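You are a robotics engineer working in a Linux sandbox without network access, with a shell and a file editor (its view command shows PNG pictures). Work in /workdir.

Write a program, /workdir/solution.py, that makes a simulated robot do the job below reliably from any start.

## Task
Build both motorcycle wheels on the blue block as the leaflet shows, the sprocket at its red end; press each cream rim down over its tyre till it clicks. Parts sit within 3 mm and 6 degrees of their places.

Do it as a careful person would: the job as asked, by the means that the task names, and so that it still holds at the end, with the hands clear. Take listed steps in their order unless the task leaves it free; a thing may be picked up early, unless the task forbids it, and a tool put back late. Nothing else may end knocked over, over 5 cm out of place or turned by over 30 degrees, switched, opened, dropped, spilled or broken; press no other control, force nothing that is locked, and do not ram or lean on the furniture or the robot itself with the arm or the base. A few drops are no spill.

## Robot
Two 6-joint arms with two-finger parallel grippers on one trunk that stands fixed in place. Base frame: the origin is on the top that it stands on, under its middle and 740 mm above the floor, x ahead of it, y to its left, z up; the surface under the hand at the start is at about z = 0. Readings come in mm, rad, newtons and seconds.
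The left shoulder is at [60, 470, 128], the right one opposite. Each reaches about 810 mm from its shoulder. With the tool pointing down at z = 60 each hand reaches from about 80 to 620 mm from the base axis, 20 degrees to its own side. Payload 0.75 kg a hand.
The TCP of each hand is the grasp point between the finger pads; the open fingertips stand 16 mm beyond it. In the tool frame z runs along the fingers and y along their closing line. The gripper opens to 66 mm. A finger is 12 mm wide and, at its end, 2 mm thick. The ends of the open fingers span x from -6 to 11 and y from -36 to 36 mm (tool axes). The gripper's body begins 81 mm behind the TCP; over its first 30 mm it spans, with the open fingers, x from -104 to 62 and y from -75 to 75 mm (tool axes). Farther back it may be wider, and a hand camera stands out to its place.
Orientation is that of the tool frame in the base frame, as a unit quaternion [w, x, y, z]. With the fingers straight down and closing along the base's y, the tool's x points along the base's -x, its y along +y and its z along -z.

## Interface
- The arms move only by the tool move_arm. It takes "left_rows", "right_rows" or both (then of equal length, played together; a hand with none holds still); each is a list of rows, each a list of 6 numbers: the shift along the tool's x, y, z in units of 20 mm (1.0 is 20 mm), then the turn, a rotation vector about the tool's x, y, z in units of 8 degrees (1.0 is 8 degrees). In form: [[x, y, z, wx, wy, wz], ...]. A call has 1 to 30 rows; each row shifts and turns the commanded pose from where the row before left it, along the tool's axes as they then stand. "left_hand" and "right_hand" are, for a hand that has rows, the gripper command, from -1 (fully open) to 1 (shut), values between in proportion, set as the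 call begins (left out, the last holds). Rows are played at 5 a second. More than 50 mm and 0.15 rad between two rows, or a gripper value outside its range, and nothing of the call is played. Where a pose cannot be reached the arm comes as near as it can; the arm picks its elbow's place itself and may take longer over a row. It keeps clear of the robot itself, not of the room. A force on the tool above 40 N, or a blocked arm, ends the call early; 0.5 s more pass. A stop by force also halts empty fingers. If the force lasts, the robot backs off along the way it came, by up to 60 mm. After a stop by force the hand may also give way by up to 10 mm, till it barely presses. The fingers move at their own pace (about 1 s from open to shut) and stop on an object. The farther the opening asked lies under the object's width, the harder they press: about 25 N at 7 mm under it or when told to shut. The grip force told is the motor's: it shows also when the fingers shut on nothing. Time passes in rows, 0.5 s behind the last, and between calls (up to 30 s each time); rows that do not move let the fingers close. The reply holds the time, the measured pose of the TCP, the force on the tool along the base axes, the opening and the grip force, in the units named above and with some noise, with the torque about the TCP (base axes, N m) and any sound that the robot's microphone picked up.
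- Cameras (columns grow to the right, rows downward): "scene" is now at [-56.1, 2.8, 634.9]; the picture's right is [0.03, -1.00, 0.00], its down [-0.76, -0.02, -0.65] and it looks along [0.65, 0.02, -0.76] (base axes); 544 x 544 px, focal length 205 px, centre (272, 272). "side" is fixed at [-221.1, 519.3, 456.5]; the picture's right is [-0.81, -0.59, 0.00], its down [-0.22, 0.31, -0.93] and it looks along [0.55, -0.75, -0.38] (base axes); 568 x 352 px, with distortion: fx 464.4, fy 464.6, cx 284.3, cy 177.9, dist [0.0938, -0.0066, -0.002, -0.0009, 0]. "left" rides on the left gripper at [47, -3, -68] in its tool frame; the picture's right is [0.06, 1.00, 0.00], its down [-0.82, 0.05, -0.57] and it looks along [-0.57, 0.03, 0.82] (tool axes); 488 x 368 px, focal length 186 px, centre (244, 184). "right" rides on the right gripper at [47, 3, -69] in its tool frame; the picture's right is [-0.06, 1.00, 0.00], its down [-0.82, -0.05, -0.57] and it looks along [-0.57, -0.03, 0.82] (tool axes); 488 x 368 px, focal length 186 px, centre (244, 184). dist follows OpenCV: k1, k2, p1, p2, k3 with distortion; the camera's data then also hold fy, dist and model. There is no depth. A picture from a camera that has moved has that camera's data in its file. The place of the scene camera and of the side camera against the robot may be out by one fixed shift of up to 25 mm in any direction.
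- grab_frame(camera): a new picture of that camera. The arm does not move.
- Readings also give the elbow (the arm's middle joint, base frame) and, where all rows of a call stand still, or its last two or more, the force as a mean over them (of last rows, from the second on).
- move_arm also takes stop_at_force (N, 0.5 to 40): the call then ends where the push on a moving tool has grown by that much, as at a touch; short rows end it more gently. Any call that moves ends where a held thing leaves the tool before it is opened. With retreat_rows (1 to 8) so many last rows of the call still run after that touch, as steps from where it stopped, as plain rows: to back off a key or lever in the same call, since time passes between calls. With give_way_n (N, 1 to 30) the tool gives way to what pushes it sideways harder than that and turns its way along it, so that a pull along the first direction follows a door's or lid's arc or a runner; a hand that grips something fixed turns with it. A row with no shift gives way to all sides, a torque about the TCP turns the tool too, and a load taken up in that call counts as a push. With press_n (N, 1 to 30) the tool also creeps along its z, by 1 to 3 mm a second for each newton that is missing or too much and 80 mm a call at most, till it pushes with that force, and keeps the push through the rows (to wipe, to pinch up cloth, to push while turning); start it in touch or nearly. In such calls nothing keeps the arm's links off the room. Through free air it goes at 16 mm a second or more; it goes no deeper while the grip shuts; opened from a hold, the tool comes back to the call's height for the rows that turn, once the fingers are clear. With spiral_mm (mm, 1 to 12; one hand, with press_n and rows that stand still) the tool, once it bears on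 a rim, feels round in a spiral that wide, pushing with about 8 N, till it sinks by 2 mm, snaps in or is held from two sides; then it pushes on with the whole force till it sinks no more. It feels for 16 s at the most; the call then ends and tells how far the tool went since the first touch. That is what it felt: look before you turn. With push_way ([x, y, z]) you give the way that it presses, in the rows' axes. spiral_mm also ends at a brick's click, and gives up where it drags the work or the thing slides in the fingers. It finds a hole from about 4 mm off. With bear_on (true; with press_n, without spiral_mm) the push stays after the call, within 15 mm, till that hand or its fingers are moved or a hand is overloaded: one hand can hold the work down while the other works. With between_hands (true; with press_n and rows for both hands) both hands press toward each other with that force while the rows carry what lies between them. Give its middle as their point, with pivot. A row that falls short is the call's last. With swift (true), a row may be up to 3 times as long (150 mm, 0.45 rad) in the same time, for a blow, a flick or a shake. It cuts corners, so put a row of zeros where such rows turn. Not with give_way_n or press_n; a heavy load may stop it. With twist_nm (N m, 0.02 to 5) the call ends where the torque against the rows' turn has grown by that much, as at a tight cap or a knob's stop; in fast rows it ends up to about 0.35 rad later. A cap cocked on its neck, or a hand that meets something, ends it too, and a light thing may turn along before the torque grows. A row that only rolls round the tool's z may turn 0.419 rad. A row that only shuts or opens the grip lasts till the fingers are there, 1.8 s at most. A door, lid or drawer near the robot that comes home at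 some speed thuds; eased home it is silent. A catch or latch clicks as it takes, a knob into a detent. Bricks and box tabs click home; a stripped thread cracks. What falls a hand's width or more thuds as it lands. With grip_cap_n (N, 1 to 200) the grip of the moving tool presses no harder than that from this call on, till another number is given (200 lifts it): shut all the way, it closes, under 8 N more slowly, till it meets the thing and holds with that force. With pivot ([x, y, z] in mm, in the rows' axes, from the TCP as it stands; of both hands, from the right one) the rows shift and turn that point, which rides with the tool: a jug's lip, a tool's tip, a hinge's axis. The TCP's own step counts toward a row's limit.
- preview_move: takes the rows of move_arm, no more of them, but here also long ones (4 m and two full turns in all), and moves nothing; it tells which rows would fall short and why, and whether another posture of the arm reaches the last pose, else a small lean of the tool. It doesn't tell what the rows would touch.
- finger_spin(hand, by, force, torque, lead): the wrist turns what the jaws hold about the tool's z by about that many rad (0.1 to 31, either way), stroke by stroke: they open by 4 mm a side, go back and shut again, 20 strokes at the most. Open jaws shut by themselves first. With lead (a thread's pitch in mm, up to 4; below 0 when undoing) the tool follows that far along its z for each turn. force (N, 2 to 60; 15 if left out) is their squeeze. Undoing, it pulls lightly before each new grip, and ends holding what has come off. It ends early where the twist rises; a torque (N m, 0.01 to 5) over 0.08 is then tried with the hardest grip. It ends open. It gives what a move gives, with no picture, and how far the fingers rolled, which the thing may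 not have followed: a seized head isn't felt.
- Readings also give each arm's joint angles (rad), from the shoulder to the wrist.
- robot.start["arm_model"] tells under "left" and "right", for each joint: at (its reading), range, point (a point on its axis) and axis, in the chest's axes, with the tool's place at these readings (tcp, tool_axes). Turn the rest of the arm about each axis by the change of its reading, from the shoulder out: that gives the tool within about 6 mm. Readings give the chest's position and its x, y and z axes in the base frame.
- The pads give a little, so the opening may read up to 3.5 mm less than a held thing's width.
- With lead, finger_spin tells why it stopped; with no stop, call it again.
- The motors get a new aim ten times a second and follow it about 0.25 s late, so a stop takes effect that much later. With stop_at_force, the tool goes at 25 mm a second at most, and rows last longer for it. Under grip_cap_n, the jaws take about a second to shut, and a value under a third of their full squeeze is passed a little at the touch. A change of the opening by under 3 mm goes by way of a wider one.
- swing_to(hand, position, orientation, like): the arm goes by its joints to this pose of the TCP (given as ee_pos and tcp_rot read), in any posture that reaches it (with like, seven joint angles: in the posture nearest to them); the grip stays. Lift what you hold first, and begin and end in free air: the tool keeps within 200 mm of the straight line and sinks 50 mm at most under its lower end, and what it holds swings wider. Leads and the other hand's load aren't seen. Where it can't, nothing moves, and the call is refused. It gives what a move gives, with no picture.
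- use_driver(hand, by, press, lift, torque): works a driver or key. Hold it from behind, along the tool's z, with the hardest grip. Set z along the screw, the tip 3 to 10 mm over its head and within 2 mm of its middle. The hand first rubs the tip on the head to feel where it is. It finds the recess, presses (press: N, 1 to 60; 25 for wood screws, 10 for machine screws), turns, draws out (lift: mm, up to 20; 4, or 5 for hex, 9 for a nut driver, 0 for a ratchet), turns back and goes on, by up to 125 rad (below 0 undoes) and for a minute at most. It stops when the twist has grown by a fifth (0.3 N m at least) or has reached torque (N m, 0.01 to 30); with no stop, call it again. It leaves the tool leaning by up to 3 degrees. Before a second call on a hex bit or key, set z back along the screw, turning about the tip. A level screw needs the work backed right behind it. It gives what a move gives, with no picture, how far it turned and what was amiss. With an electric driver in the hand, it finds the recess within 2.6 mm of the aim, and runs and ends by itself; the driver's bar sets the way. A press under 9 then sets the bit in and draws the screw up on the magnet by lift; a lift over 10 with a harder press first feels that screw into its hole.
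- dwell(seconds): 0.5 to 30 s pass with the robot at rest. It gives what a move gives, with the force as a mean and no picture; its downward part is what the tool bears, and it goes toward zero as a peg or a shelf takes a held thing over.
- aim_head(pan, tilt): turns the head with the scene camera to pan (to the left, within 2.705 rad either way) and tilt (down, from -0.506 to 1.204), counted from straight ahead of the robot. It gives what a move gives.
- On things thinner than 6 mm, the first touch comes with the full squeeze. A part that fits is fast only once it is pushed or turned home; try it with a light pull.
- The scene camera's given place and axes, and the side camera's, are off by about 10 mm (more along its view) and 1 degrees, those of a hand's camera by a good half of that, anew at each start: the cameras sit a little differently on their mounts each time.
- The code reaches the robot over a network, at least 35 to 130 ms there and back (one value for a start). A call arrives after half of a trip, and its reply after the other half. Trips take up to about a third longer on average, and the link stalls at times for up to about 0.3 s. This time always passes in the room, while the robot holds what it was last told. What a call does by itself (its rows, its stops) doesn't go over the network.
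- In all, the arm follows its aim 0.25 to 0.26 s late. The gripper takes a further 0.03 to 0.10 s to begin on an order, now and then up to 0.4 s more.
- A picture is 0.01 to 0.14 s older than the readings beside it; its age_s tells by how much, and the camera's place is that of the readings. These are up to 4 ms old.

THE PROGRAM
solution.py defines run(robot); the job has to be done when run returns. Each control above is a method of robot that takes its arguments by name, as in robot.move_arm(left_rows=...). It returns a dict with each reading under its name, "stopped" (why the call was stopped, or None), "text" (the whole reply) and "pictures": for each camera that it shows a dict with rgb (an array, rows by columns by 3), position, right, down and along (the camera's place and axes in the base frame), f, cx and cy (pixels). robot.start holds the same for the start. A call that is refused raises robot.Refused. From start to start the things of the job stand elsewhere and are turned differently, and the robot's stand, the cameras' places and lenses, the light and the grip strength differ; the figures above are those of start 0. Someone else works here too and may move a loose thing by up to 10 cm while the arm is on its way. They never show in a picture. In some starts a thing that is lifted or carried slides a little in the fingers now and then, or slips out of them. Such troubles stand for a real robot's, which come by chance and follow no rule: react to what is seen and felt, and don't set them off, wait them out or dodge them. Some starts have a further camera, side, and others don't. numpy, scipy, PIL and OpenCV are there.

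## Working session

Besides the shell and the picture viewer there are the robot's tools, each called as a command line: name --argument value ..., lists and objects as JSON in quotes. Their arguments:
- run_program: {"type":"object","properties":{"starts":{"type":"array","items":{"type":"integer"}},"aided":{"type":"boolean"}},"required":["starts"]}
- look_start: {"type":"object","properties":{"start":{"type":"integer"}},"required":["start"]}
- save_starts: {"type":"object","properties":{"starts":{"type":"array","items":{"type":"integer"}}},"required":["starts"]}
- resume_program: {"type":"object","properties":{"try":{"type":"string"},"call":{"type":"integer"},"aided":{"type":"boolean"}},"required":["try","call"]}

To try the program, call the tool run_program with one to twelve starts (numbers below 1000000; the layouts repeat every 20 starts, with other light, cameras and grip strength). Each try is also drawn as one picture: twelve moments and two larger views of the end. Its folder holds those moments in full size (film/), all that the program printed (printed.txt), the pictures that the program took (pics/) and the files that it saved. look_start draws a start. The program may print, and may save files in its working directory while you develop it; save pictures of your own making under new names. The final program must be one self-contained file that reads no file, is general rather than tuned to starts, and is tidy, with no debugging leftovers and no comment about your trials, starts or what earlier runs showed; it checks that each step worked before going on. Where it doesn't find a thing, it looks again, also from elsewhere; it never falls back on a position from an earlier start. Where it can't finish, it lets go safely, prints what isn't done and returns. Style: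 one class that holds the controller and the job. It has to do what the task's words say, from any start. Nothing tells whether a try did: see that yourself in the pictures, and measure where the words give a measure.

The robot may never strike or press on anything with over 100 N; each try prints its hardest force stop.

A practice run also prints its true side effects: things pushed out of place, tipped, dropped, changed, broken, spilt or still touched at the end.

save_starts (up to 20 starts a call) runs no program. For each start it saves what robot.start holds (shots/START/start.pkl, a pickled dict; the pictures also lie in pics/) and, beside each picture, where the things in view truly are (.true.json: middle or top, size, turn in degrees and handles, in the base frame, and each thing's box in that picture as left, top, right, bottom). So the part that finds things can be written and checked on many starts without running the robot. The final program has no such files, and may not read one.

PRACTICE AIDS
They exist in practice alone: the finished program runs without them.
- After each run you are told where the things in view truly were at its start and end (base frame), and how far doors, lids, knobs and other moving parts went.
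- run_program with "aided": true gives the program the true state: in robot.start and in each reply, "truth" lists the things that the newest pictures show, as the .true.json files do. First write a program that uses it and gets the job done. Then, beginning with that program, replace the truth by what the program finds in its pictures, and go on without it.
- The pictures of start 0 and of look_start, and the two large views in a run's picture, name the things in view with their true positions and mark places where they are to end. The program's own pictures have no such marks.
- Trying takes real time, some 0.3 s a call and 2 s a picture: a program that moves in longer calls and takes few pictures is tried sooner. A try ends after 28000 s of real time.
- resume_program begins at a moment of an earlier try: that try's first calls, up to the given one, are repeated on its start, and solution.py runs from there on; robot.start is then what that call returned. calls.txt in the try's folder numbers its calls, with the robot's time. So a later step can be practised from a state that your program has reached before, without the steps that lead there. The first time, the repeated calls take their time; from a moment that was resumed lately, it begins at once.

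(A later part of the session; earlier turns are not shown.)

View /workdir/v/f104.png

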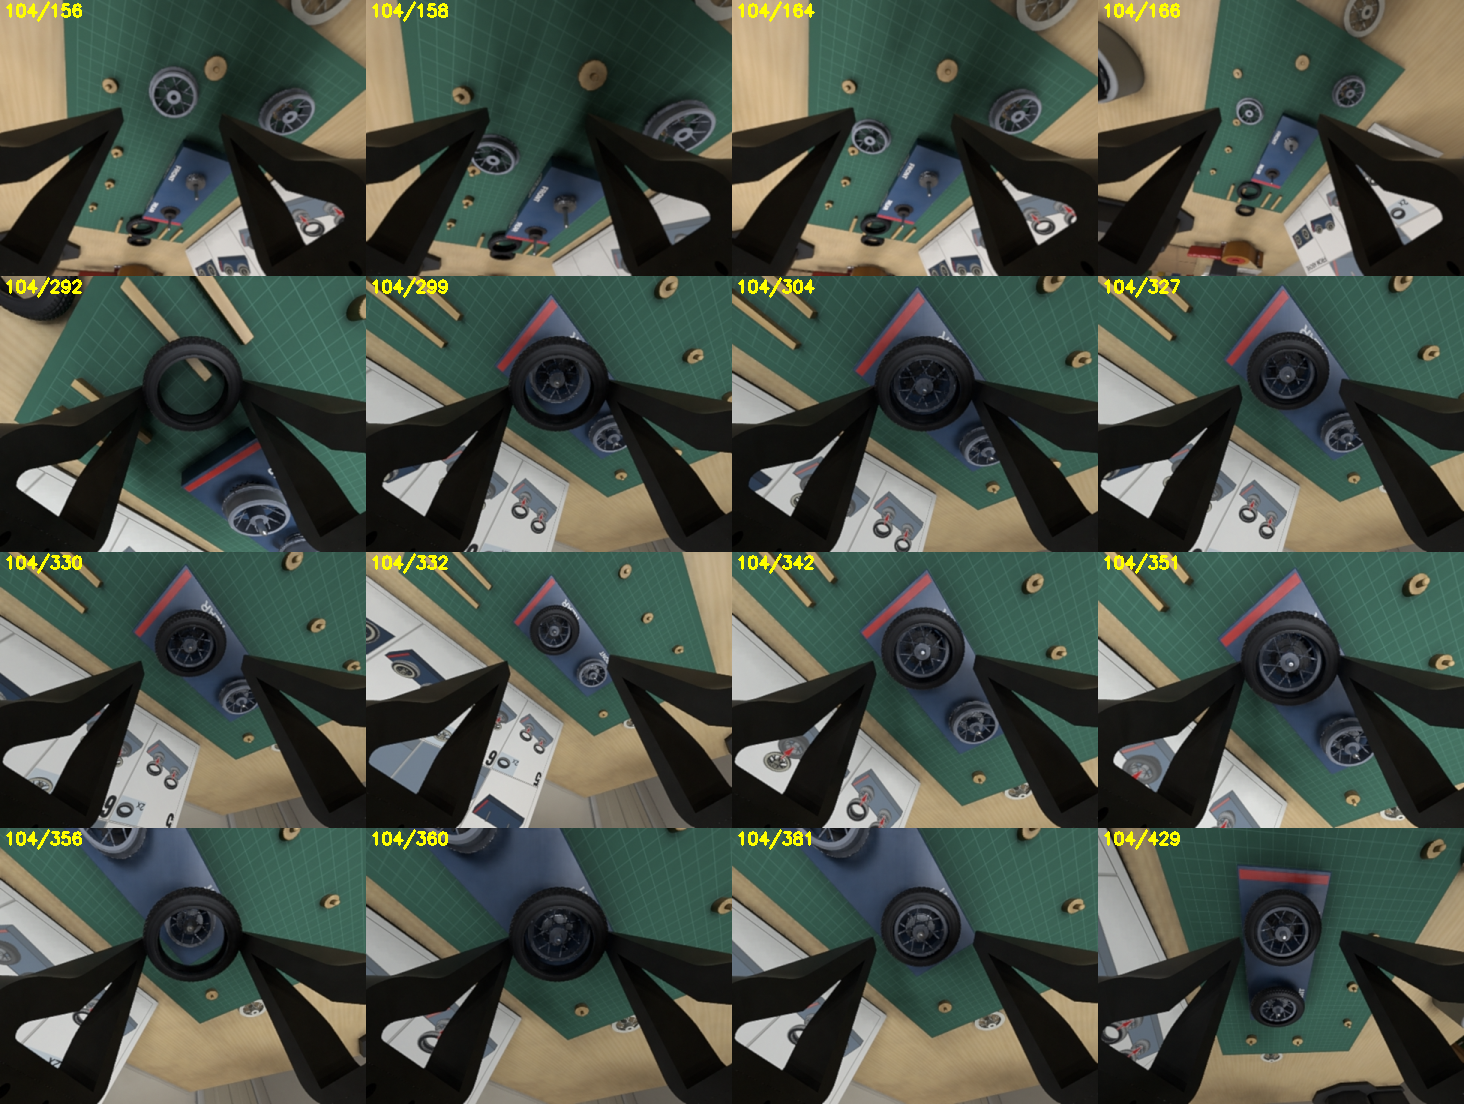

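View /workdir/v/f100.png

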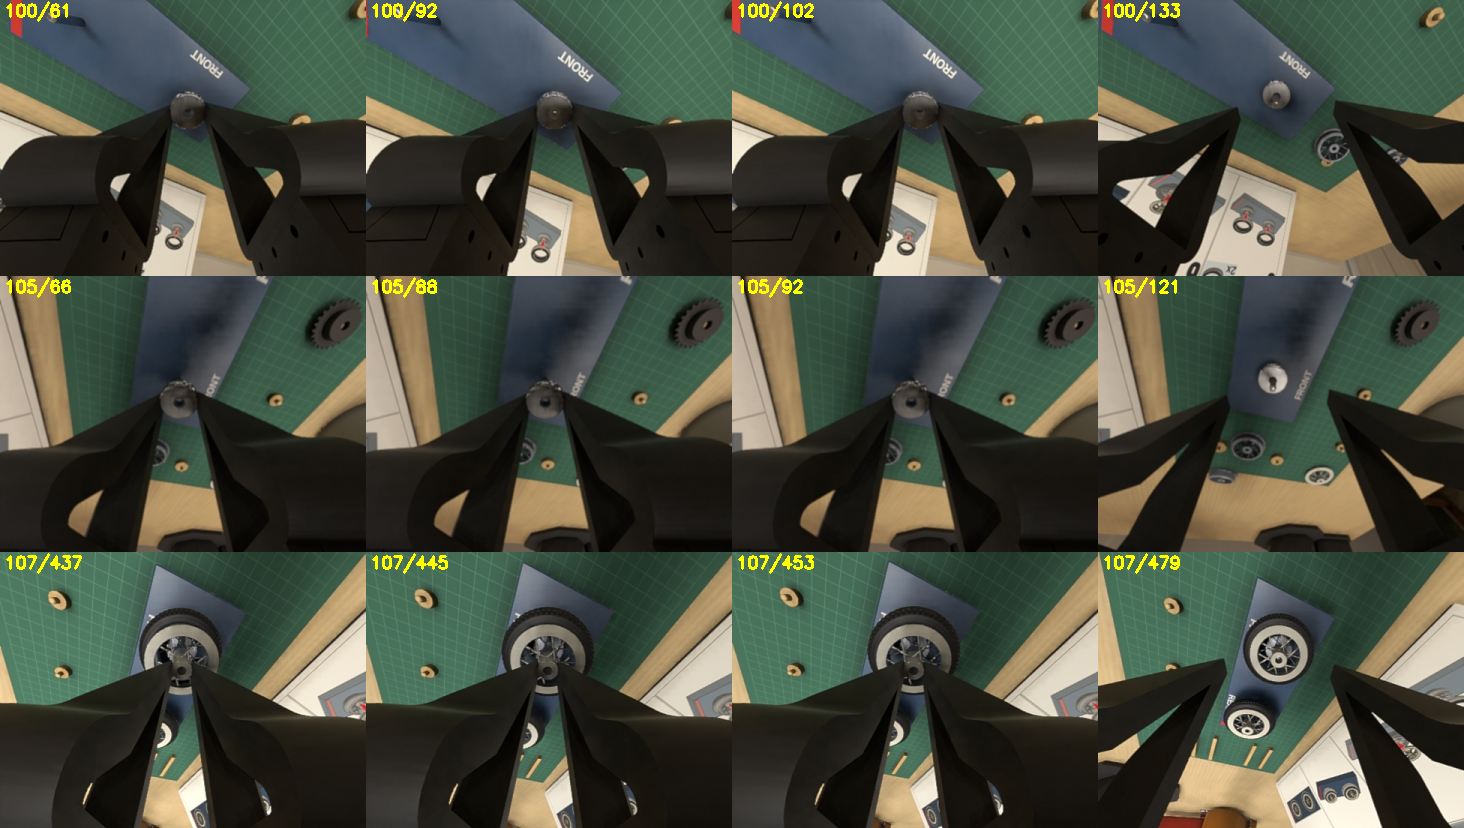

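```bash
cd /workdir && cmp solution.py runs/031_start109/solution.py && cmp solution.py wheel.py && echo same && cat runs/031*/printed.txt | sort | uniq -c && python3 - <<'E'
import glob,cv2,numpy as np
T=[]
for st in range(100,110):
    im=cv2.imread(sorted(glob.glob('runs/031_start%d/film/*.png'%st))[-1]); h,w=im.shape[:2]
    im=cv2.resize(im[int(.12*h):int(.68*h),int(.08*w):int(.92*w)],(480,320),interpolation=cv2.INTER_CUBIC); cv2.putText(im,str(st),(4,18),0,0.6,(0,255,255),2); T.append(im)
T+= [np.zeros_like(T[0])]*2
cv2.imwrite('v/ends031.png',np.vstack([np.hstack(T[i:i+3]) for i in range(0,12,3)]))
E
```

```text
same
     10 Both wheels are built and have clicked.
```

View /workdir/v/ends031.png

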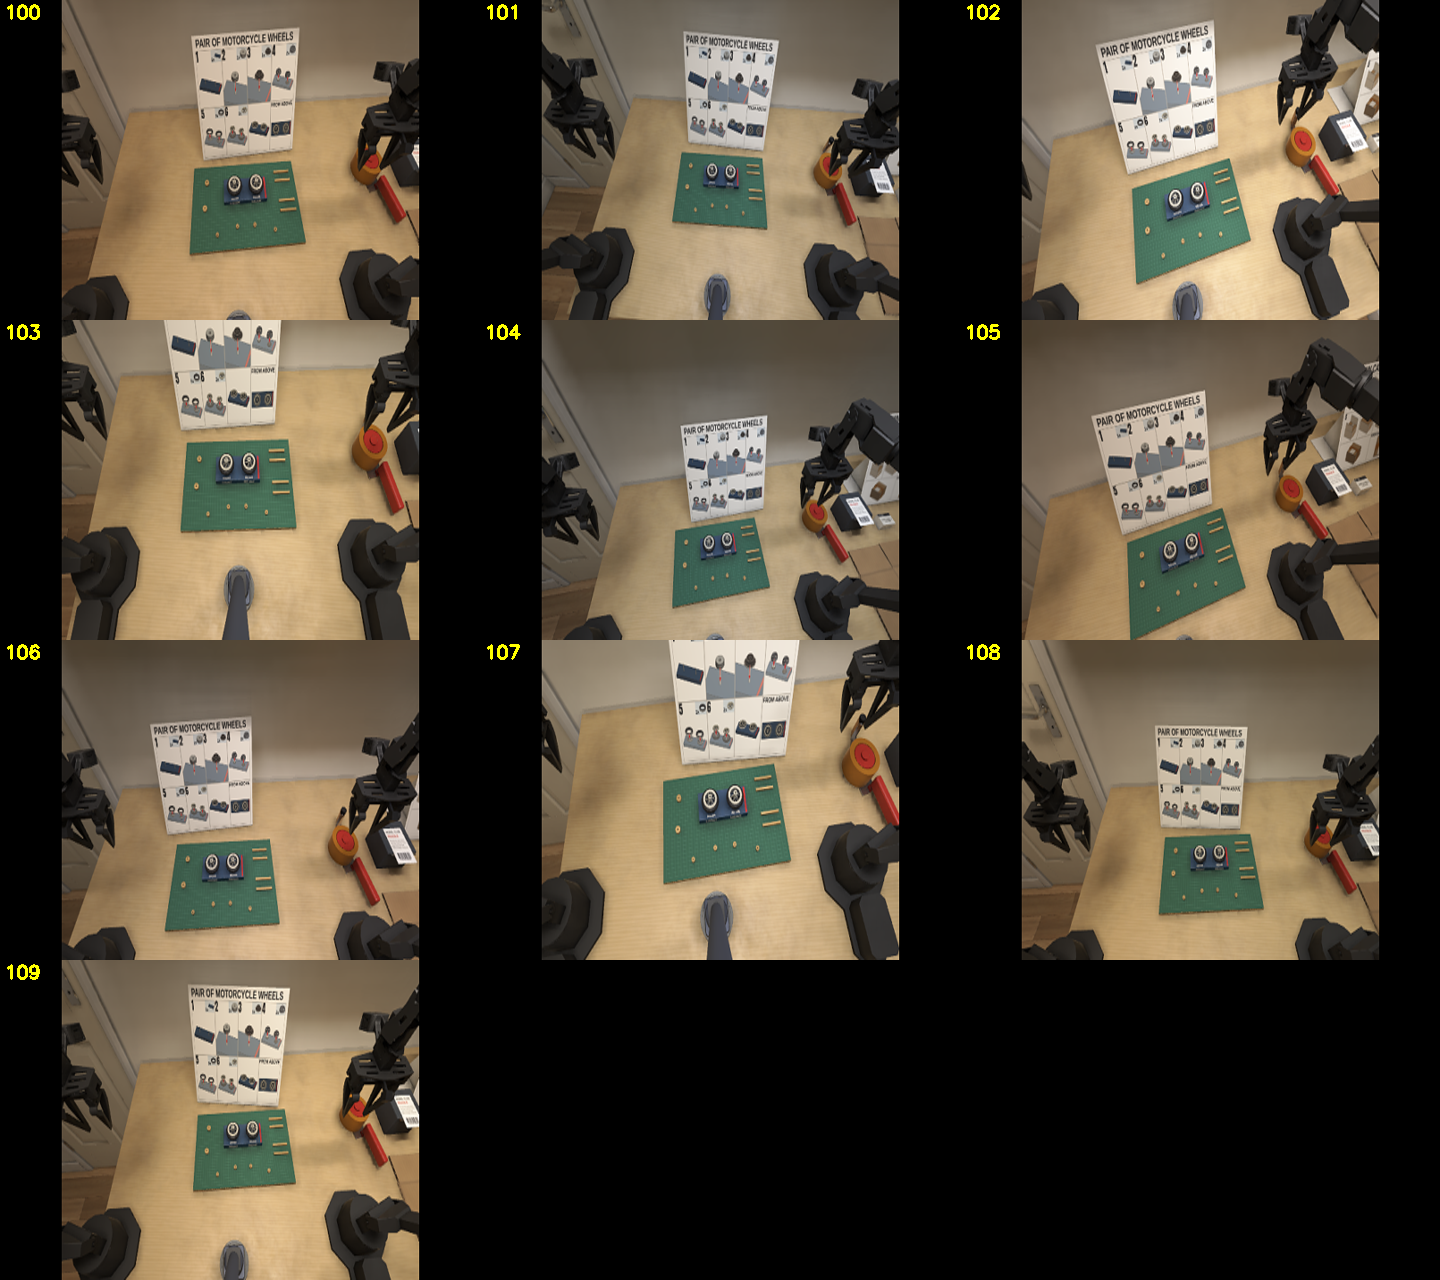

